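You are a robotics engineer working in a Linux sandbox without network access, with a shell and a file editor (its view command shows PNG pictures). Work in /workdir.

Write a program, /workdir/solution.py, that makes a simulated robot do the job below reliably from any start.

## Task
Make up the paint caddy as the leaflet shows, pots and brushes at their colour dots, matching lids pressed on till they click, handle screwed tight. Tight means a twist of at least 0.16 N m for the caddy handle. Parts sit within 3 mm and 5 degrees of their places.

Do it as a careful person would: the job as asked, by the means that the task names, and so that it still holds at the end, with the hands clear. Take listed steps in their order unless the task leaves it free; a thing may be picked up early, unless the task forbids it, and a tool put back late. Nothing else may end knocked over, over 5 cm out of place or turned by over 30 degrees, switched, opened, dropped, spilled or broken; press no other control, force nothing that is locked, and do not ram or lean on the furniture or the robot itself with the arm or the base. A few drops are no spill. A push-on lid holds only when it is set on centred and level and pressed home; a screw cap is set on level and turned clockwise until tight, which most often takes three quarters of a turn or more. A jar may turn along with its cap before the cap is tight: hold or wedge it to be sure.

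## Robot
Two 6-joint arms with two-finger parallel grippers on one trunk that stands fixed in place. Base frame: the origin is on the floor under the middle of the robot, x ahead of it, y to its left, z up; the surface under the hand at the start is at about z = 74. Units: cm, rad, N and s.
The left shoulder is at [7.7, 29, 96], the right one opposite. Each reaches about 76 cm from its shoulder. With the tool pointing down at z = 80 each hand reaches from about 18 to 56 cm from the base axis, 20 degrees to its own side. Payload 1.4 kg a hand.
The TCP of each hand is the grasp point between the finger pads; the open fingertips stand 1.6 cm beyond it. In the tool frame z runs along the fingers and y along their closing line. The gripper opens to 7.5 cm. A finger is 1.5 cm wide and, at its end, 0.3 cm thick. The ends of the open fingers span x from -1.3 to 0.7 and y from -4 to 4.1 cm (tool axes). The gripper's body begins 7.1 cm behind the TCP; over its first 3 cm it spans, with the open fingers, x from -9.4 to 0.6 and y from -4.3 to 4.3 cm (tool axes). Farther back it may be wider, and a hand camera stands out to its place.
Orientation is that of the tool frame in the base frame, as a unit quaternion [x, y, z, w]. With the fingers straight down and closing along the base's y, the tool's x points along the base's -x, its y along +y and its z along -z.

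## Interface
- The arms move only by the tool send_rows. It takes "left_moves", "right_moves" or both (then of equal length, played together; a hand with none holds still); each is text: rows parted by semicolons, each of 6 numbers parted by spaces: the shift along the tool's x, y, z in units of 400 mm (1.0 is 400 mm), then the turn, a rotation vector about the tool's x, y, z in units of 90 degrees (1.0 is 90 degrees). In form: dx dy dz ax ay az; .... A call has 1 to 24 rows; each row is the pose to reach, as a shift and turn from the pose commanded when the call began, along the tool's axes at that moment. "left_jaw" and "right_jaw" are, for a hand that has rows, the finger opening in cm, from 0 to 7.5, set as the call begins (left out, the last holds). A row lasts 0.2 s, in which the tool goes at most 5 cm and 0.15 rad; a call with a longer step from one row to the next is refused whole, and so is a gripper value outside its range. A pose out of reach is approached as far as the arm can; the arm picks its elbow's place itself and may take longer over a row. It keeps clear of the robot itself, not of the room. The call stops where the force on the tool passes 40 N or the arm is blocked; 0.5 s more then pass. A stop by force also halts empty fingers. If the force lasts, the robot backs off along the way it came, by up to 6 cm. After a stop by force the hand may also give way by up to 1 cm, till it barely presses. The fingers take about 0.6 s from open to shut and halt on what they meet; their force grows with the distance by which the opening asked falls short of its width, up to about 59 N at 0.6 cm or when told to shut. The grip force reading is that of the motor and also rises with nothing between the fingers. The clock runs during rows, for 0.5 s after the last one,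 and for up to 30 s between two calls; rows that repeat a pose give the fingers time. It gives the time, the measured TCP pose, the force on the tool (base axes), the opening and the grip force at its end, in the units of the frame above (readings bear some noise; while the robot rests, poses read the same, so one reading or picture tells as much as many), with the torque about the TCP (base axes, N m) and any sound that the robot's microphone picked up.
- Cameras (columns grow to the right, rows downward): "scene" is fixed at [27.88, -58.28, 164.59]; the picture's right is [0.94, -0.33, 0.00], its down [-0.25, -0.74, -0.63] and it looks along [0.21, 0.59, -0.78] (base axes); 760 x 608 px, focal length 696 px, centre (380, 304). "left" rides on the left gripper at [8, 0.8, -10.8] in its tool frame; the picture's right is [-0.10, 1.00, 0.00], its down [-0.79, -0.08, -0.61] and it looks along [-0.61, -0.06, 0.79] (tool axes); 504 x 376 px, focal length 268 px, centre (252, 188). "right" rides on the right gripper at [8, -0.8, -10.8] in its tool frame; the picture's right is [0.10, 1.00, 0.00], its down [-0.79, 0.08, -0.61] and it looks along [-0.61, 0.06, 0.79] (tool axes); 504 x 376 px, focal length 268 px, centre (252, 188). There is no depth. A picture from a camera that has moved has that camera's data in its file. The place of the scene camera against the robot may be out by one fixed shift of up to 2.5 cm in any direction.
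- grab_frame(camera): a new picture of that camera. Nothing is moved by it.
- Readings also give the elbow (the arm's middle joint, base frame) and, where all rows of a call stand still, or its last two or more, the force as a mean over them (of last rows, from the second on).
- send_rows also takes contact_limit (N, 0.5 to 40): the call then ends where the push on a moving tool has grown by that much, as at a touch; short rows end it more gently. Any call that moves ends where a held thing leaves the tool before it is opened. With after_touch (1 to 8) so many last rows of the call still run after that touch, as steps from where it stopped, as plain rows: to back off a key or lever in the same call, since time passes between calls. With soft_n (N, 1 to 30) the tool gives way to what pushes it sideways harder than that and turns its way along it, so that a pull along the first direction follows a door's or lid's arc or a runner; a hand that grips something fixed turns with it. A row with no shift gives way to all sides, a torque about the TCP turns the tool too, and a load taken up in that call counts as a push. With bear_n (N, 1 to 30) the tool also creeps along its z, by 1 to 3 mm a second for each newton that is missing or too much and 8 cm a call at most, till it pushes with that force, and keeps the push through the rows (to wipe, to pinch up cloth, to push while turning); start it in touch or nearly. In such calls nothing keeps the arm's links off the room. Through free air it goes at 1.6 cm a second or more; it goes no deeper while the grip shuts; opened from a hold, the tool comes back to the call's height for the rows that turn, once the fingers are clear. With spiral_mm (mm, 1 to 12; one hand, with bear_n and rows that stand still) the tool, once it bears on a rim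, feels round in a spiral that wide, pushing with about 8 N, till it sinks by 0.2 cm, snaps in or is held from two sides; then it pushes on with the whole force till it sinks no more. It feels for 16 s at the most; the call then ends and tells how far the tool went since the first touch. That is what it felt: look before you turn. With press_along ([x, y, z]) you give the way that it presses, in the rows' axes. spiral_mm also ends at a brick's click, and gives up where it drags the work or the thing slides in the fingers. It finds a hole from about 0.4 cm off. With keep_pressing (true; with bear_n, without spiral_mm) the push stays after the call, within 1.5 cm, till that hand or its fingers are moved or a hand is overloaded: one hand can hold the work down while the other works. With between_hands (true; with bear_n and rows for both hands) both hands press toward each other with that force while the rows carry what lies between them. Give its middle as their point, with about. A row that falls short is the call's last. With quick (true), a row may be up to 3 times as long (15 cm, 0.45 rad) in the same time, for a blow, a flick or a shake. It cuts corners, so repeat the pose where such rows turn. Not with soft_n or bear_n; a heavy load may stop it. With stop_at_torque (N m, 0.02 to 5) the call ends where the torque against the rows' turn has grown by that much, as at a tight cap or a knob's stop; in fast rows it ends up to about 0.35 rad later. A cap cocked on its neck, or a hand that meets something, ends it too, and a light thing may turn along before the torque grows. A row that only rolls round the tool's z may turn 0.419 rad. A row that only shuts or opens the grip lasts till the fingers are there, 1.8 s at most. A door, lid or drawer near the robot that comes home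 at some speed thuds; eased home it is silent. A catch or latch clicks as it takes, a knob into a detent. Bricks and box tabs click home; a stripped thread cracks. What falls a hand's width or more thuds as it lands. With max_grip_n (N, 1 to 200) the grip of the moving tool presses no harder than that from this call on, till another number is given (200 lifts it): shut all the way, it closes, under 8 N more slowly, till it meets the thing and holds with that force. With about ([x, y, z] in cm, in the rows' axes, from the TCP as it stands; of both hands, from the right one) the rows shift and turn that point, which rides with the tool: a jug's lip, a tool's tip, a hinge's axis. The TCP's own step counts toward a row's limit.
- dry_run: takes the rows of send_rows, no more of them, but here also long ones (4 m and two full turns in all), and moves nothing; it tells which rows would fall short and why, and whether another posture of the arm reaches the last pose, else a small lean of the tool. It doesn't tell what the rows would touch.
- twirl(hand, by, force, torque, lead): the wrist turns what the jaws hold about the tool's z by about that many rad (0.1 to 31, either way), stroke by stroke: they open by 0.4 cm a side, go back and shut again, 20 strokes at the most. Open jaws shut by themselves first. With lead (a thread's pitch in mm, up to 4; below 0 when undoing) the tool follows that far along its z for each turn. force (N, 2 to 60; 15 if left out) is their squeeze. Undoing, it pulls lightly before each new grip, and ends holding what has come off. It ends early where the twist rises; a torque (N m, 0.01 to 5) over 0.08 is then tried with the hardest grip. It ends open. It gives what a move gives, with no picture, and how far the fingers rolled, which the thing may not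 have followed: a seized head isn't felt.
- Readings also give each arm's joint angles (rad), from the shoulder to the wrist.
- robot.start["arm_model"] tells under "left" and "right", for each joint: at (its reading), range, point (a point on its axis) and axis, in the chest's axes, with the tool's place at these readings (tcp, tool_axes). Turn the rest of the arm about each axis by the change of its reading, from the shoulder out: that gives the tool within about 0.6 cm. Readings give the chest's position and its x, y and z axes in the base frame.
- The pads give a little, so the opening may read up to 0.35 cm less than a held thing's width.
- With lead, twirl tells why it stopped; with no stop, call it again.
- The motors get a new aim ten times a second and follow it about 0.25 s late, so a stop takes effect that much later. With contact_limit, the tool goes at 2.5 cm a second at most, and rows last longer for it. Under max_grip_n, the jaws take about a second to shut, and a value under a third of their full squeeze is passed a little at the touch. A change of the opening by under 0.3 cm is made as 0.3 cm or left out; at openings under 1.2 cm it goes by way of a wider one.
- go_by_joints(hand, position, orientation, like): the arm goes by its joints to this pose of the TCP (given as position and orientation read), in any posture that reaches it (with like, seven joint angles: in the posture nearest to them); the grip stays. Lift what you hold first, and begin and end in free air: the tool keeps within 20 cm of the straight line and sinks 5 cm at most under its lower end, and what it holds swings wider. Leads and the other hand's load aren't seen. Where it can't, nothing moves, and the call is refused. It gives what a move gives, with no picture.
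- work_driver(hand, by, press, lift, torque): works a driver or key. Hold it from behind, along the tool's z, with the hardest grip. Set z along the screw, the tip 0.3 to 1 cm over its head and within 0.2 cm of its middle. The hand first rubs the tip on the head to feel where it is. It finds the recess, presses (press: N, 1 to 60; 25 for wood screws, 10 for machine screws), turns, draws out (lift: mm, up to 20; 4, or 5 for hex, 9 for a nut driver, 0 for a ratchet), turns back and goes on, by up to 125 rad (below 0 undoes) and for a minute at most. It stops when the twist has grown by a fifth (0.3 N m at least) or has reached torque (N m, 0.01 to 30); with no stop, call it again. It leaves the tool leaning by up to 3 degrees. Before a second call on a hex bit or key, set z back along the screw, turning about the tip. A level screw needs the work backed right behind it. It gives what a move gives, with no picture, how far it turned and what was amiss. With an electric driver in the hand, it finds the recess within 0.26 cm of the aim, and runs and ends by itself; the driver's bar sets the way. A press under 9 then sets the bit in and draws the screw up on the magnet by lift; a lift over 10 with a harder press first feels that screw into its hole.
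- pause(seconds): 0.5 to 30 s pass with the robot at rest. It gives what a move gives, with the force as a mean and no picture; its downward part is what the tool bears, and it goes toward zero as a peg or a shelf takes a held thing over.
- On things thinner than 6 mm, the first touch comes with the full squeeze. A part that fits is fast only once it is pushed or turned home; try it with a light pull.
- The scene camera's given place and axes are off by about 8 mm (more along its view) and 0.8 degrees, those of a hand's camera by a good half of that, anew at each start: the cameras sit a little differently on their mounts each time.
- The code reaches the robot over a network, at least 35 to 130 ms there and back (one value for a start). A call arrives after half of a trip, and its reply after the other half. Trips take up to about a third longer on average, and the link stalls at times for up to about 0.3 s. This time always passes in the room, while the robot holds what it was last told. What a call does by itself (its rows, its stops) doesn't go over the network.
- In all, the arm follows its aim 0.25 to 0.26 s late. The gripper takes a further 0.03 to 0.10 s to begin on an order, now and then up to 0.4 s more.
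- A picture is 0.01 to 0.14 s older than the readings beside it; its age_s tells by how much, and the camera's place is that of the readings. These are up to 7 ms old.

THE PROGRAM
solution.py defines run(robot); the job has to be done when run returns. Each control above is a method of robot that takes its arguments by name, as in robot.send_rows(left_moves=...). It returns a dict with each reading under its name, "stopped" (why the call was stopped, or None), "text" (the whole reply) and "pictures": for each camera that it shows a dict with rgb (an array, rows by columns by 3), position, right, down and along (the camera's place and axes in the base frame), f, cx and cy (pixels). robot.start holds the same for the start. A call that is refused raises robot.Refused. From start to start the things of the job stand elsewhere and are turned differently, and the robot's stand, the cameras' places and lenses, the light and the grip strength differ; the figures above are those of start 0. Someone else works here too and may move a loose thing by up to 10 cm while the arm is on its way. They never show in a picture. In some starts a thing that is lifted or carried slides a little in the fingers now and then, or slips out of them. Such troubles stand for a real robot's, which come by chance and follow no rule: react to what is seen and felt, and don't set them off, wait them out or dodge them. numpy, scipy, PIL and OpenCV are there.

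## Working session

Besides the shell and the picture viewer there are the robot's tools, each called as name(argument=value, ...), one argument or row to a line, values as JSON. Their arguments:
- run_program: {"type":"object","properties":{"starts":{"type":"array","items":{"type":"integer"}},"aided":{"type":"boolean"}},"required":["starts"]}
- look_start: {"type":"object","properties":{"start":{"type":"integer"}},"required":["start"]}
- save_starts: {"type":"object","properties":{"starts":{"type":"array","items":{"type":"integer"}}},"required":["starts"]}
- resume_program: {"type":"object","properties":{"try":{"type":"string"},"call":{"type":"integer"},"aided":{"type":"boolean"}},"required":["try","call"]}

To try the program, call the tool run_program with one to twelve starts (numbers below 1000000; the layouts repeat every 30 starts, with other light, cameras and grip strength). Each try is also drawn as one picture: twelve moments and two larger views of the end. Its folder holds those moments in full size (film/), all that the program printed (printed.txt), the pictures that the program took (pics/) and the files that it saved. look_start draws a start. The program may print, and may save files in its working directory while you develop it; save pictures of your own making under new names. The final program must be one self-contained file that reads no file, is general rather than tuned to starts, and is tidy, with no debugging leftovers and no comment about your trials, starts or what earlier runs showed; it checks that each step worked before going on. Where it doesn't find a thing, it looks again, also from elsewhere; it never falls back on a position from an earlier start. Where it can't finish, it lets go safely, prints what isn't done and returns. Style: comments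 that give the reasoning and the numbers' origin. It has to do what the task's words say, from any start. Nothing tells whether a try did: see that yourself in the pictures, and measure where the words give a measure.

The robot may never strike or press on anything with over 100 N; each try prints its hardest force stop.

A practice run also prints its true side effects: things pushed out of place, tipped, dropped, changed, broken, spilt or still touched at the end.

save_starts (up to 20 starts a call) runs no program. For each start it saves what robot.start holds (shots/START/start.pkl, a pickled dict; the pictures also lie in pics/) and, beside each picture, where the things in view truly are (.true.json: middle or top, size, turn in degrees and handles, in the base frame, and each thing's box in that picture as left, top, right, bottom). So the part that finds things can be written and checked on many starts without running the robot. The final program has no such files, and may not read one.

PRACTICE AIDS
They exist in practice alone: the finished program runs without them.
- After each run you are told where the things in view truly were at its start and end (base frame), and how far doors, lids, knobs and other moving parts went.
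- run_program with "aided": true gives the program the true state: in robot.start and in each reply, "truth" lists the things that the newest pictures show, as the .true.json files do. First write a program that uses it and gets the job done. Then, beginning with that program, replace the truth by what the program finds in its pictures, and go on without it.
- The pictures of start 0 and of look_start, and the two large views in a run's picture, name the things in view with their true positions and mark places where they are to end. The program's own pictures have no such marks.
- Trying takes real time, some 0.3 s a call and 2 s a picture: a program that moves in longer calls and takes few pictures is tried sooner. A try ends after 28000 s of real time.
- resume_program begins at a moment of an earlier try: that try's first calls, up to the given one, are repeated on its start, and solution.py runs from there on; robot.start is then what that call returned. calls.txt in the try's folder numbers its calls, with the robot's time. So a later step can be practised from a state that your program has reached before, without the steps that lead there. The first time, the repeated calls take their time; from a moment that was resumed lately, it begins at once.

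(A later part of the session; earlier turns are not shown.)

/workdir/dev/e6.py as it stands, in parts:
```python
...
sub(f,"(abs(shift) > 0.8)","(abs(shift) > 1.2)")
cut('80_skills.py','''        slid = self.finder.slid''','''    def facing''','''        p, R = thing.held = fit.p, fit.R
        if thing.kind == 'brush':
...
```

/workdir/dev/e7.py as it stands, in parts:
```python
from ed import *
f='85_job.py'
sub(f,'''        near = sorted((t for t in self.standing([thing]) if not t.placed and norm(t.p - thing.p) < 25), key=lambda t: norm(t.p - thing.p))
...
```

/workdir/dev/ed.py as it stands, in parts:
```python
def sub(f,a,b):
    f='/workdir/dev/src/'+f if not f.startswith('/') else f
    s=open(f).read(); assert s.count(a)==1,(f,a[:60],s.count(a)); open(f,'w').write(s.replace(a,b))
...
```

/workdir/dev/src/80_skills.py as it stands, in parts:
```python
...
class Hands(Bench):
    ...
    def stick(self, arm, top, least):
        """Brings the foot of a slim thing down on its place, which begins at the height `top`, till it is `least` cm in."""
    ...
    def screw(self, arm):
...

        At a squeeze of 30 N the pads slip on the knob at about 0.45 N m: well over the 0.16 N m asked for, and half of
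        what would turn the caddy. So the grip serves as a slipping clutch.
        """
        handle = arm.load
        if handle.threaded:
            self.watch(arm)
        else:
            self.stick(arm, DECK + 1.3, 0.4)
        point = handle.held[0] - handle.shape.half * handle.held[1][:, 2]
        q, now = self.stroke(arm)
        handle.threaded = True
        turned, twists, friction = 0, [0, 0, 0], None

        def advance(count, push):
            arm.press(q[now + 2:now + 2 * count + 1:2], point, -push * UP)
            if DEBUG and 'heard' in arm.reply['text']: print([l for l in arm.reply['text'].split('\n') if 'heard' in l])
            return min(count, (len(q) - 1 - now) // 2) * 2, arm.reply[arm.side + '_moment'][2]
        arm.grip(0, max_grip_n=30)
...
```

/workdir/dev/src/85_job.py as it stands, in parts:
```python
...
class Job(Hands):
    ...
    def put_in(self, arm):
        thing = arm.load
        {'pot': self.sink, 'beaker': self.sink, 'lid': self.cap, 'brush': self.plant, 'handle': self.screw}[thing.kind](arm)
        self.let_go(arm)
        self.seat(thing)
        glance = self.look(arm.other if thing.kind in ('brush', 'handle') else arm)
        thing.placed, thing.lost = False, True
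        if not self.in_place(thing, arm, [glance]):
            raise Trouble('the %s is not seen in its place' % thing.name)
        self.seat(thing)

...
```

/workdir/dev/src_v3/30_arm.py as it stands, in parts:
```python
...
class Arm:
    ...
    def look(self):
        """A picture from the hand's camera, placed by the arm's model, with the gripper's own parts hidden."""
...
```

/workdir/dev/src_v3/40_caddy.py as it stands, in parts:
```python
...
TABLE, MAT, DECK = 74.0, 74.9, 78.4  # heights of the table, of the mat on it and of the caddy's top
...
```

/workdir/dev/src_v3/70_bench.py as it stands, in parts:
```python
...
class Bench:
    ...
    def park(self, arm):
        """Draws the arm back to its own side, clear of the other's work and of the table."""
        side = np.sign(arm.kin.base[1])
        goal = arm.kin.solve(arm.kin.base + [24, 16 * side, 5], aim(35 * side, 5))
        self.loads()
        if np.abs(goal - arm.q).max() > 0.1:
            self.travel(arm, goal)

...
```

```bash
cd /workdir/dev; cp -r src src_v4; python - <<'E'
from ed import *
sub('80_skills.py',"""            self.stick(arm, DECK + 1.3, 0.4)
        point = handle""","""            self.stick(arm, DECK + 1.3, 0.4)
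        self.park(arm.other)  # the strokes need the room from which it has watched
        point = handle""")
sub('85_job.py',"glance = self.look(arm.other if thing.kind in ('brush', 'handle') else arm)","glance = self.look(arm.other if thing.kind == 'brush' else arm)  # the other hand has watched the brush go in")
E
cat src/10_kin.py src/20_vision.py src/40_caddy.py
```

```text
import collections
import copy
import itertools

import cv2
import numpy as np
from scipy import ndimage
from scipy.optimize import least_squares, linear_sum_assignment
from scipy.spatial.transform import Rotation

rad, deg, norm = np.radians, np.degrees, np.linalg.norm
UP = np.array([0.0, 0.0, 1.0])


# ---------------------------------------------------------------- geometry

def rot(axis, angle):
    """Rotation matrices about 'x', 'y' or 'z', for any array of angles."""
    angle = np.asarray(angle, float)
    i = 'xyz'.index(axis)
    j, k = (i + 1) % 3, (i + 2) % 3
    R = np.zeros(angle.shape + (3, 3))
    R[..., i, i] = 1
    R[..., j, j] = R[..., k, k] = np.cos(angle)
    R[..., k, j] = np.sin(angle)
    R[..., j, k] = -np.sin(angle)
    return R


def turn(vector):
    return Rotation.from_rotvec(vector).as_matrix()


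def rotvec(R):
    return Rotation.from_matrix(R).as_rotvec()


def length(v):
    return np.sqrt(np.einsum('...i,...i', v, v))


def unit(v):
    return v / (length(v)[..., None] + 1e-12)


def apply(R, v):
    return np.einsum('...ij,...j->...i', R, v)


def aim(heading, pitch, roll=0):
    """Tool axes for fingers that lean from straight down by `pitch` toward `heading` (degrees)."""
    return rot('z', rad(heading)) @ rot('y', -rad(pitch)) @ rot('x', rad(roll)) @ np.diag([-1.0, 1.0, -1.0])


class Kinematics:
    """The arm as a turntable, three parallel hinges and a two-axis wrist, sized from the robot's own arm model."""

    JOINTS = [0, 1, 3, 4, 5, 6]  # the third of the seven readings is a dummy

    def __init__(self, model, chest):
        at = np.array(model['at'])[self.JOINTS]
        point = np.array(model['point'])[self.JOINTS] + chest
        axis = np.array(model['axis'], float)[self.JOINTS]
        side = np.sign(axis[0, 2])
        self.sign = np.array([side, 1, 1, 1, side, side])
        self.zero = np.array([0, 0, 0, 0, np.pi / 2, 0])
        self.range = np.sort((np.array(model['range'])[self.JOINTS] - self.zero[:, None]) * self.sign[:, None], axis=1)
        self.base = np.r_[point[0, :2], point[1, 2]]
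        forearm = point[3] - point[2]
        wrist = point[4] + axis[4] * ((point[5] - point[4]) @ axis[4])
        self.links = norm(point[1, :2] - point[0, :2]), norm(point[2] - point[1]), norm(forearm), norm(wrist - point[3])
        self.bend = at[1] + at[2] - np.arctan2(norm(forearm[:2]), forearm[2])
        self.tool = np.array(model['tool_axes']) @ (np.array(model['tcp']) + chest - wrist)

    def angles(self, reading):
        return (np.array(reading)[self.JOINTS] - self.zero) * self.sign

    def chain(self, q):
        """The joints' axes, a point on each, and the TCP's position and axes."""
        l0, l1, l2, l3 = self.links
        A = rot('z', q[..., 0])
        shoulder = self.base + l0 * A[..., 0]
        elbow = shoulder + l1 * (A @ rot('y', q[..., 1]))[..., 2]
        hinge = elbow + l2 * (A @ rot('y', q[..., 1] + q[..., 2] - self.bend))[..., 2]
        B = A @ rot('y', q[..., 1] + q[..., 2] + q[..., 3])
        wrist = hinge + l3 * B[..., 2]
        R = B @ rot('x', q[..., 4]) @ rot('z', q[..., 5])
        axes = np.stack([A[..., 2], A[..., 1], A[..., 1], A[..., 1], B[..., 0], R[..., 2]], -2)
        points = np.stack([self.base + 0 * shoulder, shoulder, elbow, hinge, wrist, wrist], -2)
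        return axes, points, wrist + R @ self.tool, R

    def pose(self, q):
        return self.chain(q)[2:]

    def solve(self, p, R):
        """Joint angles for any array of poses, elbow up; NaN where the pose is out of reach."""
        l0, l1, l2, l3 = self.links
        w = p - R @ self.tool - self.base
        q0 = np.arctan2(w[..., 1], w[..., 0])
        M = rot('z', -q0) @ R
        slope = np.arctan2(M[..., 0, 2], M[..., 2, 2]) % (2 * np.pi)
        r = np.hypot(w[..., 0], w[..., 1]) - l0 - l3 * np.sin(slope)
        z = w[..., 2] - l3 * np.cos(slope)
        cosine = (r * r + z * z - l1 * l1 - l2 * l2) / (2 * l1 * l2)
        fold = np.arccos(np.where(np.abs(cosine) <= 1, cosine, np.nan))
        q1 = np.arctan2(r, z) - np.arctan2(l2 * np.sin(fold), l1 + l2 * np.cos(fold))
        q2 = fold + self.bend
        q4 = -np.arcsin(np.clip(M[..., 1, 2], -1, 1))
        q5 = np.arctan2(M[..., 1, 0], M[..., 1, 1])
        return np.stack(np.broadcast_arrays(q0, q1, q2, slope - q1 - q2, q4, q5), -1)

    def margin(self, q):
        """Radians left to the nearest joint limit; an elbow within 20 degrees of straight counts as one, since
        there the joints' friction reads as 40 N and more on the tool."""
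        room = np.minimum(q - self.range[:, 0], self.range[:, 1] - q)
        room[..., 2] = np.minimum(room[..., 2], (q[..., 2] - self.bend - 0.35) / 2)
        return np.nan_to_num(room.min(-1), nan=-1)


# ---------------------------------------------------------------- pictures

class View:
    """A picture with the place of its camera; `hidden` marks the pixels that fingers or other things cover."""

    def __init__(self, picture, p=None, R=None):
        if R is None:
            p = np.array(picture['position'])
            R = Rotation.from_matrix(np.c_[picture['right'], picture['down'], picture['along']]).as_matrix()
        self.p, self.R, self.f = p, R, picture['f']
        self.centre = np.array([picture['cx'], picture['cy']]) - 0.5  # array indices count pixel middles
        self.rgb = picture['rgb'].astype(np.float32)
        self.hidden = np.zeros(self.rgb.shape[:2], np.uint8)

    def project(self, P):
        Q = (P - self.p) @ self.R
        return Q[..., :2] / np.maximum(Q[..., 2:], 0.5) * self.f + self.centre

    def shows(self, uv, border=3):
        height, width = self.hidden.shape
        u, v = np.rint(uv[..., 0]).astype(int), np.rint(uv[..., 1]).astype(int)
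        inside = (u >= border) & (u < width - border) & (v >= border) & (v < height - border)
        return inside & (self.hidden[np.clip(v, 0, height - 1), np.clip(u, 0, width - 1)] == 0)

    def cover(self, P, grow=3):
        """Hides what lies behind the convex body round the points P."""
        hull = cv2.convexHull(np.rint(self.project(P)).astype(np.int32))
        cv2.fillConvexPoly(self.hidden, hull, 1)
        cv2.polylines(self.hidden, [hull], True, 1, 2 * grow)

    def covered(self, bodies):
        """A copy in which these convex bodies are hidden too."""
        other = copy.copy(self)
        other.hidden = self.hidden.copy()
        for P in bodies:
            if ((P - self.p) @ self.R[:, 2]).min() > 1:
                other.cover(P)
        return other

    def seen_from(self, p, R):
        """A copy whose camera is given in the frame with origin p and axes R."""
        other = copy.copy(self)
        other.p, other.R = (self.p - p) @ R, R.T @ self.R
        return other

    def normals(self, P, tangents):
        """Unit normals in the picture of curves through P, on the right hand of their tangents."""
        t = unit(self.project(P + 0.01 * tangents) - self.project(P))
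        return np.c_[-t[:, 1], t[:, 0]]


def sample(image, uv, how=cv2.INTER_LINEAR):
    flat = uv.reshape(-1, 1, 2).astype(np.float32)
    step = 30000  # remap takes fewer than 2**15 rows
    parts = [cv2.remap(image, flat[i:i + step], None, how, borderMode=cv2.BORDER_REPLICATE)
             for i in range(0, max(len(flat), 1), step) if len(flat)]
    return np.concatenate(parts or [np.zeros(0)]).reshape(uv.shape[:-1] + image.shape[2:])


# Brightness and two opponent colours. Brightness counts less, as shade and shadow make edges in it alone.
OPPONENT = np.array([[0.577, 0.577, 0.577], [0.707, -0.707, 0], [0.408, 0.408, -0.816]]) * [[0.45], [1], [1]]


def find_edges(view, uv, normals, reach, tint):
    """How far along each normal the best edge lies (px) and its step; `tint` is the colour step looked for, if known."""
    s = np.arange(-reach - 1, reach + 1.01, 0.5)
    profile = sample(view.rgb, uv[:, None] + s[:, None] * normals[:, None], cv2.INTER_CUBIC)
    step = profile[:, 2:] - profile[:, :-2]
    step = norm(step @ OPPONENT.T, axis=2) if tint is None else np.einsum('ijk,ik->ij', step, tint)
    s = s[1:-1]
    peak = (step[:, 1:-1] >= step[:, 2:]) & (step[:, 1:-1] >= step[:, :-2])
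    k = ((step * np.exp(-0.5 * (s / reach) ** 2))[:, 1:-1] * peak).argmax(1) + 1
    i = np.arange(len(k))
    a, b, c = step[i, k - 1], step[i, k], step[i, k + 1]
    return s[k] + np.clip(0.25 * (a - c) / np.minimum(a - 2 * b + c, -1e-6), -0.25, 0.25), b * peak[i, k - 1]


Fit = collections.namedtuple('Fit', 'p R information matched visible')


def align(views, outline, p, R, prior, reaches, faint=4):
    """Shifts and turns a rigid model till its outline lies on the edges in the pictures.

    outline(view, p, R) gives points, their normals in the picture and their colour steps. `prior` is the inverse
    covariance of the shift (cm) and turn (rad) from where it begins. Edges are sought `reaches` px away, round by round.
    """
    p0, R0, information, matched, visible = p, R, prior, 0, 0
    for reach in reaches:
        slopes, misses, visible = [np.zeros((0, 6))], [np.zeros(0)], 0
        for view in views:
            P, normals, tint = outline(view, p, R)
            uv, depth = view.project(P), (P - view.p) @ view.R[:, 2]
            keep = view.shows(uv) & (depth > 2)
            if not keep.any():
                continue
            P, normals, uv, depth = P[keep], normals[keep], uv[keep], depth[keep]
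            miss, step = find_edges(view, uv, normals, reach, None if tint is None else tint[keep])
            push = np.c_[normals * view.f, -np.sum(normals * (uv - view.centre), 1)] / depth[:, None] @ view.R.T
            slopes.append(np.c_[push, np.cross(P - p, push)][step > faint])
            misses.append(miss[step > faint])
            visible += len(P)
        J, miss = np.vstack(slopes), np.concatenate(misses)
        drift, x = np.r_[p - p0, rotvec(R @ R0.T)], np.zeros(6)
        for scale in (reach / 2, reach / 3, reach / 4, reach / 5):
            # Neighbouring edge points share their errors, so each counts as good to 0.8 px and no better.
            weight = 1 / (1 + ((miss - J @ x) / scale) ** 2) / max(0.8, reach / 4) ** 2
            information = (J.T * weight) @ J + prior
            x = np.linalg.solve(information, (J.T * weight) @ miss - prior @ drift)
        p, R = p + x[:3], turn(x[3:]) @ R
        matched = int(np.sum(np.abs(miss - J @ x) < 0.8))
    return Fit(p, R, information - prior, matched, visible)


def spread(shift, angle):
    """The prior for `align` from standard deviations in cm and degrees, each one number or three."""
    return np.diag(1 / np.r_[np.broadcast_to(shift, 3), rad(np.broadcast_to(angle, 3))] ** 2)


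def ring(radius, count):
    a = np.arange(count) * 2 * np.pi / count
    return radius * np.c_[np.cos(a), np.sin(a), 0 * a]


def sphere(count):
    """Unit vectors spread evenly, each a golden angle on from the last."""
    z, a = 1 - (2 * np.arange(count) + 1) / count, 2.4 * np.arange(count)
    return np.c_[np.sqrt(1 - z ** 2) * np.cos(a), np.sqrt(1 - z ** 2) * np.sin(a), z]


# ---------------------------------------------------------------- the gripper's shape

# One finger in tool axes as (x, distance outward from its pad, z), measured from its outline in the pictures.
FINGER = np.array([
    (-0.3, 0, 1.6), (0.7, 0, 1.6), (-0.3, 0.25, 1.6), (0.7, 0.25, 1.6),
    (0.7, 0, 0.6), (0.7, 0.42, 0.6), (-1.3, 0, 0.55), (-1.3, 0.4, 0.55), (-0.3, 0.45, 0.5),
    (0.7, 0, -0.4), (0.7, 0.6, -0.4), (-2.2, 0, -0.4), (-2.2, 0.6, -0.4), (-0.7, 0.65, -0.4),
    (0.7, 0, -1.7), (0.7, 1.0, -1.7), (-3.1, 0, -1.3), (-3.1, 0.8, -1.3), (-1.2, 1.0, -1.5),
    (0.7, 0, -3), (0.7, 1.5, -3), (-4.9, 0, -3.1), (-4.9, 1.5, -3.1), (-2, 1.7, -3), (-4, 0, -2.2),
    (0.7, 0, -4.6), (0.7, 2.8, -4.6), (-6.7, 0, -4.2), (-6.7, 2.3, -4.2), (-3, 2.8, -4.6), (-5.8, 0, -3.65),
    (-9, 0, -4.7), (-9, 2.8, -4.7), (-9, 2.8, -6), (0.7, 2.8, -6), (-4, 2.8, -6), (-7.9, 0, -4.45)])
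# Stretches of it that stand out against the background: two ends, the side of the background, points on it.
FINGER_EDGES = [((0.7, 0.298, 1.3), (0.7, 0.547, -0.1), 1, 14), ((0.7, 0.595, -0.71), (0.7, 1.271, -2.48), 1, 16),
                ((-0.55, -0.012, 1.34), (-1.2, -0.006, 0.655), -1, 8), ((-1.48, -0.007, 0.365), (-2.92, 0.097, -1.115), -1, 12)]
PALM = np.array([(x, y, -4.7) for x in (0.7, -1.5, -4, -6.5, -9) for y in (-1.5, 0, 1.5)]
                + [(x, y, z) for x in (0.6, -2.7, -6, -9.4) for y in (-4.3, -2, 0, 2, 4.3) for z in (-6, -8.6)])


def finger(side, gap, points=FINGER):
    return (points + [0, gap / 2, 0]) * [1, side, 1]


def finger_outline(view, p, R):
    """The edges of both fingers at the opening of that picture; the fingers are darker than what lies behind."""
    points, tangents = [], []
    for side in (-1, 1):
        for a, b, outward, count in FINGER_EDGES[:4 if view.gap > 2.5 else 2]:
            line = finger(side, view.gap, np.linspace(a, b, count))
            points.append(line)
            tangents.append(np.tile((line[0] - line[1]) * outward * side, (count, 1)))
    P = p + np.vstack(points) @ R.T
    return P, view.normals(P, np.vstack(tangents) @ R.T), np.full(P.shape, 0.577)


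# ---------------------------------------------------------------- the caddy

TABLE, MAT, DECK = 74.0, 74.9, 78.4  # heights of the table, of the mat on it and of the caddy's top
# The caddy's top as measured in pictures (cm), from the middle of the six pot wells; the long side runs along y.
DECK_BOX = np.array([[-8.98, -18.22], [7.8, 9.52]])
MAT_BOX = np.array([[-11.5, -47.9], [21.1, 41.1]])  # the mat on which it stands
PEG = (7.05, 20.4)  # a pin of 1.4 cm on the mat
WELLS = [(x, y) for x in (4.2, -4.2) for y in (-6.4, 0, 6.4)]
WELL_DOTS = [(x, y) for x in (7.03, -7.24) for y in (-6.4, 0, 6.4)]
HOLES = [(5.3, y) for y in (-11.0, -13.8, -16.6)]
HOLE_DOTS = [(3.72, y) for _, y in HOLES]
BEAKER_WELL, STUD = (-3.5, -14.0), (0.0, -3.2)
CIRCLES = ([(c, 1.86, 28, True) for c in WELLS] + [(BEAKER_WELL, 2.55, 36, True)] + [(c, 0.48, 10, True) for c in HOLES]
           + [(c, 0.61, 14, False) for c in WELL_DOTS] + [(c, 0.42, 10, False) for c in HOLE_DOTS])
WOOD = np.array([200.0, 150, 100])


def woodiness(view):
    """0 to 1 for each pixel: how much it has the orange-brown of the caddy."""
    r, g, b = np.moveaxis(cv2.GaussianBlur(view.rgb, (0, 0), 1), 2, 0)
    warm = (r - b) / (r + 20)
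    hue = (g - b) / np.maximum(r - b, 1)
    return np.clip((warm - 0.12) / 0.15, 0, 1) * np.clip(1.6 - np.abs(hue - 0.48) / 0.22, 0, 1)


def heading_of(R):
    return np.arctan2(R[1, 0], R[0, 0])


class Caddy:
    """The caddy's place. Everything else is measured against it, so an error in it shifts the whole scene alike."""

    def __init__(self, p, heading):
        self.p, self.R = np.r_[p, DECK], rot('z', heading)
        self.mat = self.p, self.R  # the mat stays where it is when the caddy is shifted
        points, outward, self.owner = [], [], []
        for i, (centre, radius, count, _) in enumerate(CIRCLES):
            points.append(np.r_[centre, 0] + ring(radius, count))
            outward.append(ring(1, count))
            self.owner += [i] * count
        corners = self.corners()
        for a, b in zip(corners, np.roll(corners, -1, 0)):
            points.append(a + (b - a) * np.linspace(0.03, 0.97, 26)[:, None])
            outward.append(np.tile(unit(np.cross(b - a, UP)), (26, 1)))
            self.owner += [-1] * 26
        self.points, self.outward, self.owner = np.vstack(points), np.vstack(outward), np.array(self.owner)

    @staticmethod
    def corners():
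        (x0, y0), (x1, y1) = DECK_BOX
        return np.array([[x0, y0, 0], [x1, y0, 0], [x1, y1, 0], [x0, y1, 0]])

    def at(self, xy, z=DECK):
        return self.p + self.R @ np.r_[xy, z - DECK]

    def local(self, P):
        return (P - self.p) @ self.R

    def inside(self, P, box):
        """How far inside a box (in the axes of the caddy's top, or else of the mat) the points lie; below 0 outside."""
        p, R = (self.p, self.R) if box is DECK_BOX else self.mat
        xy = ((P - p) @ R)[..., :2]
        return np.minimum(xy - box[0], box[1] - xy).min(-1)

    def ground(self, P):
        return np.where(self.inside(P, DECK_BOX) > 0, DECK, np.where(self.inside(P, MAT_BOX) > 0, MAT, TABLE))

    def outline(self, view, p, R):
        P, outward = p + self.points @ R.T, self.outward @ R.T
        # The colour steps outward: from a dark well or a dot of whatever colour to wood, and from wood to grey.
        centres = p + np.array([np.r_[c[0], 0] for c in CIRCLES]) @ R.T
        dots = WOOD - sample(view.rgb, view.project(centres))
        steps = np.where(np.array([c[3] for c in CIRCLES])[:, None], [110, 90, 70], dots)
        tint = unit(np.vstack([steps, [-0.75, 0, 0.66]]))[self.owner]
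        # A side that faces the camera is of the same wood as the top, so the edge between them is left out.
        keep = (self.owner >= 0) | (np.sum((view.p - P) * outward, 1) < 0)
        return P[keep], view.normals(P, np.cross(R[:, 2], outward))[keep], tint[keep]

    @staticmethod
    def template(xy):
        """How bright the wood is at points of the caddy's top: 1 on it, less in the wells and 0 beside it."""
        value = np.all((xy > DECK_BOX[0]) & (xy < DECK_BOX[1]), -1).astype(np.float32)
        for centre, radius, _, _ in CIRCLES[:7]:
            value[norm(xy - centre, axis=-1) < radius] = 0.5
        return value

    @classmethod
    def search(cls, view, middle, half, headings):
        """The best match in the picture, laid flat at the caddy's height, within `half` cm of `middle`: score, p, heading."""
        cell, size = 0.4, 21.0
        axis = np.arange(-half - size, half + size, cell)
        flat = np.stack(np.meshgrid(middle[0] + axis, middle[1] + axis, indexing='ij'), -1)
        P = np.concatenate([flat, np.full(flat.shape[:2] + (1,), DECK)], -1)
        uv = view.project(P)
        shown = view.shows(uv) & ((P - view.p) @ view.R[:, 2] > 2)
        wood = sample((woodiness(view) * view.rgb[..., 0]).astype(np.float32), uv) * shown
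        wood = np.minimum(wood / np.percentile(np.r_[wood[wood > 30], 255], 60), 1)
        local = np.stack(np.meshgrid(*[np.arange(-size, size, cell)] * 2, indexing='ij'), -1)
        best = (-np.inf,)
        for heading in headings:
            shape = cls.template(local @ rot('z', heading)[:2, :2])
            # Least squares over the shown pixels, against a picture without any caddy.
            gain = (2 * cv2.matchTemplate(wood.astype(np.float32), shape, cv2.TM_CCORR)
                    - cv2.matchTemplate(shown.astype(np.float32), shape ** 2, cv2.TM_CCORR)) / np.sum(shape ** 2)
            i, j = np.unravel_index(gain.argmax(), gain.shape)
            if gain[i, j] > best[0]:
                best = gain[i, j], flat[i, j] + size, heading
        return best

    def measure(self, view, rough):
        """Fits the caddy in a picture; `rough` when the camera's place may be off by centimetres and degrees."""
        if not rough:
            return align([view], self.outline, self.p, self.R, spread(0.6, 1.2), (7, 4, 3, 2, 2), 7)
        _, xy, heading = self.search(view, self.p, 12, heading_of(self.R) + rad(np.arange(-22, 23, 2)))
        p = np.r_[xy, DECK]
        fits = [align([view], self.outline, view.p + scale * (p - view.p), rot('z', heading), spread(3, 6),
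                      (14, 12, 10, 8, 6, 4, 3, 2, 2), 7) for scale in (1, 0.93, 1.07)]
        return max(fits, key=lambda fit: fit.matched)

    def level(self, view, fit):
        """The caddy that suits that fit if the camera is just where it is taken to be."""
        fit = align([view], self.outline, np.r_[fit.p[:2], DECK], rot('z', heading_of(fit.R)),
                    spread((2, 2, 0.1), (0.2, 0.2, 5)), (7, 4, 3, 2, 2), 7)
        return Caddy(fit.p[:2], heading_of(fit.R))

    def apart(self, other):
        """How far its farthest corner lies from that of the other."""
        return norm(self.p - other.p + self.corners() @ (self.R - other.R).T, axis=1).max()

    def steadied(self, view):
        """A copy of the picture whose camera is moved so that it shows the caddy just here."""
        return view.seen_from(view.caddy.p, view.caddy.R).seen_from(-self.p @ self.R, self.R.T)
```

```bash
cd /workdir/dev; cat src/45_things.py src/50_plan.py
```

```text
# ---------------------------------------------------------------- the loose things

SILHOUETTE, RIM, FADED = range(3)


class Shape:
    """A body of revolution: convex parts, each a list of (radius, height over the middle) in cm."""

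    def __init__(self, parts, rim=None, plain=None, glossy=False):
        self.parts, self.rim = parts, rim  # `rim` is a circle on top that shows as an edge inside the outline
        self.glossy = glossy
        self.plain = len(parts) if plain is None else plain  # how many parts are round enough to be fitted
        self.clouds = [np.vstack([ring(r, 48) + h * UP for r, h in part]) for part in parts]
        self.radius, self.half = np.vstack(parts).max(0)

    def above(self, height):
        """What shows of it when it stands in a hole up to that height."""
        radii, heights = np.transpose(self.parts[0])
        first = [(np.interp(height, heights, radii), height)] + [point for point in self.parts[0] if point[1] > height]
        return Shape([first] + self.parts[1:], self.rim, self.plain, self.glossy)

    def edges(self, view, p, R):
        """Points on its edges, their normals in the picture and their sorts: SILHOUETTE, RIM or FADED."""
        polygons, found = [], []
        for cloud in self.clouds:
            P = p + cloud @ R.T
            uv = view.project(P)
            order = cv2.convexHull(uv.astype(np.float32), returnPoints=False)[:, 0]
            side = np.roll(uv[order], -1, 0) - uv[order]
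            polygons.append((P[order], uv[order], unit(np.c_[side[:, 1], -side[:, 0]]), np.cumsum(norm(side, axis=1))))
        for i, (P, _, normals, arc) in enumerate(polygons[:self.plain]):
            count = int(np.clip(arc[-1] / 2.5, 20, 100))
            at = (np.arange(count) + 0.5) * arc[-1] / count
            k = np.minimum(np.searchsorted(arc, at), len(P) - 1)
            back = ((arc[k] - at) / (np.diff(arc, prepend=0)[k] + 1e-9))[:, None]
            points = P[k] * back + P[(k + 1) % len(P)] * (1 - back)
            uv, keep = view.project(points), np.ones(count, bool)
            for _, corners, outward, _ in polygons[:i] + polygons[i + 1:]:
                keep &= (uv @ outward.T - np.sum(corners * outward, 1)).max(1) > 0.3
            # Seen within 33 degrees of its axis, a glossy wall mirrors the ground and fades into it.
            faded = (self.glossy and i == 0 and unit(view.p - p) @ R[:, 2] > 0.84) & ((points - p) @ R[:, 2] < 1)
            found.append((points[keep], normals[k][keep], np.where(faded, FADED, SILHOUETTE)[keep]))
        if self.rim:
            outward = ring(1, 40) @ R.T
            P = p + self.rim[0] * outward + self.rim[1] * R[:, 2]
            toward = unit(view.p - P)
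            keep = (np.sum(toward * outward, 1) > 0.25 - 0.3 * self.glossy) & (toward @ R[:, 2] > 0.1)
            found.append((P[keep], view.normals(P, np.cross(R[:, 2], outward))[keep], np.full(keep.sum(), RIM)))
        return [np.concatenate(column) for column in zip(*found)]

    def outline(self, view, p, R):
        P, normals, sorts = self.edges(view, p, R)
        return P[sorts != FADED], normals[sorts != FADED], None


SHAPES = {
    'pot': Shape([[(1.58, -2.1), (1.79, -1.86), (1.79, 1.42)], [(1.61, 1.42), (1.61, 2.1)]], rim=(1.61, 2.1), glossy=True),
    'lid': Shape([[(1.94, -0.55), (1.96, 0.55)]], rim=(1.96, 0.55)),
    'beaker': Shape([[(2.5, -3.3), (2.5, 3.3)]], rim=(2.38, 3.3)),
    'handle': Shape([[(0.91, -5.35), (0.91, -3.4), (0.66, 0.67)], [(0.66, 0.67), (0.89, 2.88)],
                     [(0.89, 2.88), (1.56, 3.48), (1.56, 4.79), (1.11, 5.35)]]),
    'brush': Shape([[(0.28, -8.4), (0.435, -8.1), (0.435, 1.2), (0.38, 3.6)], [(0.38, 3.6), (0.8, 6.3), (0.8, 8.4)]], plain=1),
}
PAINTED = np.array([-8.4, 3.6])  # the coloured part of a brush
SEAT = {'pot': 78.4, 'lid': 80.5, 'beaker': 79.6, 'brush': 84.0, 'handle': 83.75}  # heights of their middles when in place
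SUNK = {'pot': SHAPES['pot'].above(0), 'beaker': SHAPES['beaker'].above(-1.2), 'brush': SHAPES['brush'].above(-5.4)}
SUNK_HEADFIRST = {'pot': Shape([[(1.58, -2.1), (1.79, -1.86), (1.79, 0)]]), 'beaker': Shape([[(2.5, -3.3), (2.5, 1.2)]])}


def upright(axis):
    """Axes whose z lies along `axis`, by the shortest turn from upright."""
    side = np.cross(UP, axis) + [1e-7, 0, 0]  # for upside down, any side will do
    return turn(unit(side) * np.arctan2(norm(side), axis[2]))


class Thing:
    """A loose thing; p (its middle) and R (z along its axis, to its top) are None until it has been seen."""

    def __init__(self, kind, colour):
        self.kind, self.colour, self.shape = kind, colour, SHAPES[kind]
        self.name = '%s %s' % (colour, kind)
        self.size = np.hypot(self.shape.radius, self.shape.half)
        self.p = self.R = None
        self.grip = self.held = None  # in a hand: how it was taken, and its middle and axes in tool axes
        self.lost = True  # p, if any, is only where it was last
        self.views = []  # the pictures that show it at p
        self.fallen = False  # it has been lost since it was last taken, so it may lie any way up and on anything
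        self.missed = 0  # how many searches in a row have not found it
        self.home, self.placed = None, False  # its place on the caddy's top, and whether it is there
        self.tries = 0  # how often it has been brought to its seat
        self.threaded = False  # the handle, from its first turn on the stud: it must not be lifted
        self.fast = False  # a lid that has clicked, or the handle once it is tight

    def lying(self, count):
        """The height of its middle and its axes when it lies on its side, for so many directions."""
        rise = 0.065 if self.kind == 'handle' else 0  # it lies on its knob and its foot
        height = {'handle': 1.27, 'brush': 0.45}.get(self.kind, self.shape.radius)
        return [(height, upright(unit(axis + rise * UP))) for axis in ring(1, count)]

    def distance(self, P):
        along = (P - self.p) @ self.R[:, 2]
        across = np.sqrt(np.maximum(length(P - self.p) ** 2 - along ** 2, 0))
        least = np.inf
        for part in self.shape.parts[-2:] if self.kind == 'pot' else self.shape.parts:
            (_, low), (radius, high) = np.min(part, 0), np.max(part, 0)
            a, b = across - radius, np.abs(along - (low + high) / 2) - (high - low) / 2
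            least = np.minimum(least, np.hypot(np.maximum(a, 0), np.maximum(b, 0)) + np.minimum(np.maximum(a, b), 0))
        return least

    def hulls(self):
        return [self.p + cloud[::3] @ self.R.T for cloud in self.shape.clouds]

    def balls(self, p, R):
        """Points on its surface as balls without radius, for a middle at p and axes R."""
        heights = np.linspace(-self.shape.half, self.shape.half, int(self.shape.half) + 2)
        radii = np.interp(heights, *np.vstack(self.shape.parts).T[::-1])
        P = np.vstack([ring(r, 8 if r > 1 else 4) + h * UP for r, h in zip(radii, heights)])
        return np.c_[p + P @ R.T, np.zeros(len(P))]


# ---------------------------------------------------------------- keeping clear

class Box:
    def __init__(self, p, R, low, high, ground=False):
        self.p, self.R, self.half = p + R @ (np.add(low, high) / 2), R, np.subtract(high, low) / 2
        self.size, self.ground = norm(self.half), ground

    def distance(self, P):
        d = np.abs((P - self.p) @ self.R) - self.half
        return length(np.maximum(d, 0)) + np.minimum(np.maximum(np.maximum(d[..., 0], d[..., 1]), d[..., 2]), 0)

    def hulls(self):
        return [self.p + (np.array(list(itertools.product((-1, 1), repeat=3))) * self.half) @ self.R.T]


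class Ball:
    def __init__(self, p, size):
        self.p, self.size = p, size

    def distance(self, P):
        return length(P - self.p) - self.size


def hand_balls(arm, gap, load=True):
    """The hand and what it holds as balls (x, y, z, radius) in tool axes."""
    camera = arm.mount[0] - arm.mount[1][:, 2] * 1.3
    balls = [np.c_[finger(side, gap), np.zeros(len(FINGER))] for side in (-1, 1)] + [np.c_[PALM, np.zeros(len(PALM))]]
    balls.append([(-4.4, 0, -11, 3.3), (-4.4, 0, -15, 3.3), (-4.4, 0, -18, 3.5), (*camera, 1.7), (5, 0, -12.4, 1), (2, 0, -12.4, 1)])
    if load and arm.load:
        balls.append(arm.load.balls(*arm.load.held))
    return np.vstack(balls)


def hand_hulls(arm):
    """The fingers, the body and the camera of a hand as convex bodies."""
    p, R = arm.pose()
    body = [(x, y, z) for x in (0.6, -9.4) for y in (-4.3, 4.3) for z in (-4.7, -19)]
    camera = [(x, y, z) for x in (0, 10) for y in (-2.6, 2.6) for z in (-9.5, -14)]
    return [p + np.array(part) @ R.T for part in (finger(-1, arm.gap), finger(1, arm.gap), body, camera)]


ARM_RADII = np.array([3.6, 3.6, 5, 6, 4.5, 4.5, 4.5])
# The robot's own shelf. The robot refuses commands that come within 1.6 cm of it, and a command leads the hand by 1 cm.
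SHELF = Box(np.zeros(3), np.eye(3), (-20, -45, 60), (15 + 2.4, 45, 91 + 2.4))


def arm_middles(axes, points):
    """Middles of balls of ARM_RADII round wrist, elbow and forearm; the wrist's motor stands out 9 cm along its axis."""
    elbow, hinge, wrist, out = points[..., 2, :], points[..., 3, :], points[..., 4, :], -axes[..., 4, :]
    return np.stack([wrist + 3 * out, wrist + 7 * out, hinge] + [elbow + t * (hinge - elbow) for t in (0, 0.25, 0.5, 0.75)], -2)


def clearance(arm, q, balls, obstacles, reaching=0.0):
    """The least distance (cm) of hand and arm from the obstacles, for each row of readings q.

    When `reaching` for something, the fingertips count as that much farther from the ground than they are.
    """
    def middles(axes, points, p, R):
        return np.concatenate([p[..., None, :] + balls[:, :3] @ np.swapaxes(R, -1, -2), arm_middles(axes, points)], -2)
    q = np.nan_to_num(q)
    P, radii = middles(*arm.chain(q)), np.r_[balls[:, 3], ARM_RADII]
    grace = np.r_[reaching * (balls[:, 2] > -2), 0 * ARM_RADII]
    least = np.minimum((P[..., 2] - radii + grace).min(-1) - TABLE, 6)
    least = np.minimum(least, (SHELF.distance(middles(*arm.kin.chain(q))) - radii).min(-1))  # it goes by its readings
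    low, high = np.transpose([(P[..., i].min(), P[..., i].max()) for i in range(3)])
    for obstacle in obstacles:
        if norm(obstacle.p - np.clip(obstacle.p, low, high)) < obstacle.size + 9:
            least = np.minimum(least, (obstacle.distance(P) - radii + grace * getattr(obstacle, 'ground', 0)).min(-1))
    return least


def between(a, b, count):
    return a[..., None, :] + (b - a)[..., None, :] * (np.arange(1, count + 1) / count)[:, None]


def route(arm, goal, obstacles, gap, wanted=2.0):
    """Readings from the present posture to `goal`: straight in joint space where that is clear, else by two via points."""
    balls = hand_balls(arm, gap)
    start = arm.q
    ends = clearance(arm, np.array([start, goal]), balls, obstacles)

    def shortfall(corners):
        # Near its ends the way can't be clearer than they are; from there the room asked for grows with the distance.
        path = np.concatenate([between(a, b, count) for a, b, count in corners], -2)
        tcp = arm.pose(path)[0]
        asked = wanted
        for end, room in zip((start, goal), ends):
            asked = np.minimum(asked, room - 0.2 + 0.25 * norm(tcp - arm.pose(end)[0], axis=-1))
        return np.maximum(asked - clearance(arm, path, balls, obstacles), 0).max(-1)

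    def rows(a, b):
        return between(a, b, int(max(norm(arm.pose(a)[0] - arm.pose(b)[0]) / 3, np.abs(b - a).max() / 0.11)) + 1)

    if shortfall([(start, goal, 2 * len(rows(start, goal)))]) <= 0:
        return rows(start, goal)
    random = np.random.default_rng(0)
    best = (np.inf,)
    for wide in (0.4, 0.8, 1.3, 2):
        vias = []
        for end, other in ((start, goal), (goal, start)):
            p, R = arm.pose(end + (other - end) * random.uniform(0, 0.4, (40, 1)) * random.integers(0, 2, (40, 1)))
            back = unit(np.r_[(arm.kin.base - arm.pose(end)[0])[:2], 0])
            p = p + wide * (random.uniform(2, 14, (40, 1)) * UP + random.uniform(0, 8, (40, 1)) * back + random.normal(0, 1.5, (40, 3)))
            vias.append(arm.readings_for(p, R))
        a, b = (via[(arm.kin.margin(vias[0]) > 0.03) & (arm.kin.margin(vias[1]) > 0.03)] for via in vias)
        if len(a):
            short = shortfall([(start + 0 * a, a, 6), (a, b, 14), (b, goal + 0 * b, 6)])
            cost = 20 * short + norm(a - start, axis=1) + norm(b - a, axis=1) + norm(goal - b, axis=1)
            i = cost.argmin()
            if cost[i] < best[0]:
                best = cost[i], short[i], a[i], b[i]
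            if best[1] <= 0:
                break
    if len(best) == 1 or best[1] > 0.6 * wanted:
        raise Trouble('no clear way for the %s arm' % arm.side)
    _, _, a, b = best
    return np.vstack([rows(start, a), rows(a, b), rows(b, goal)])
```

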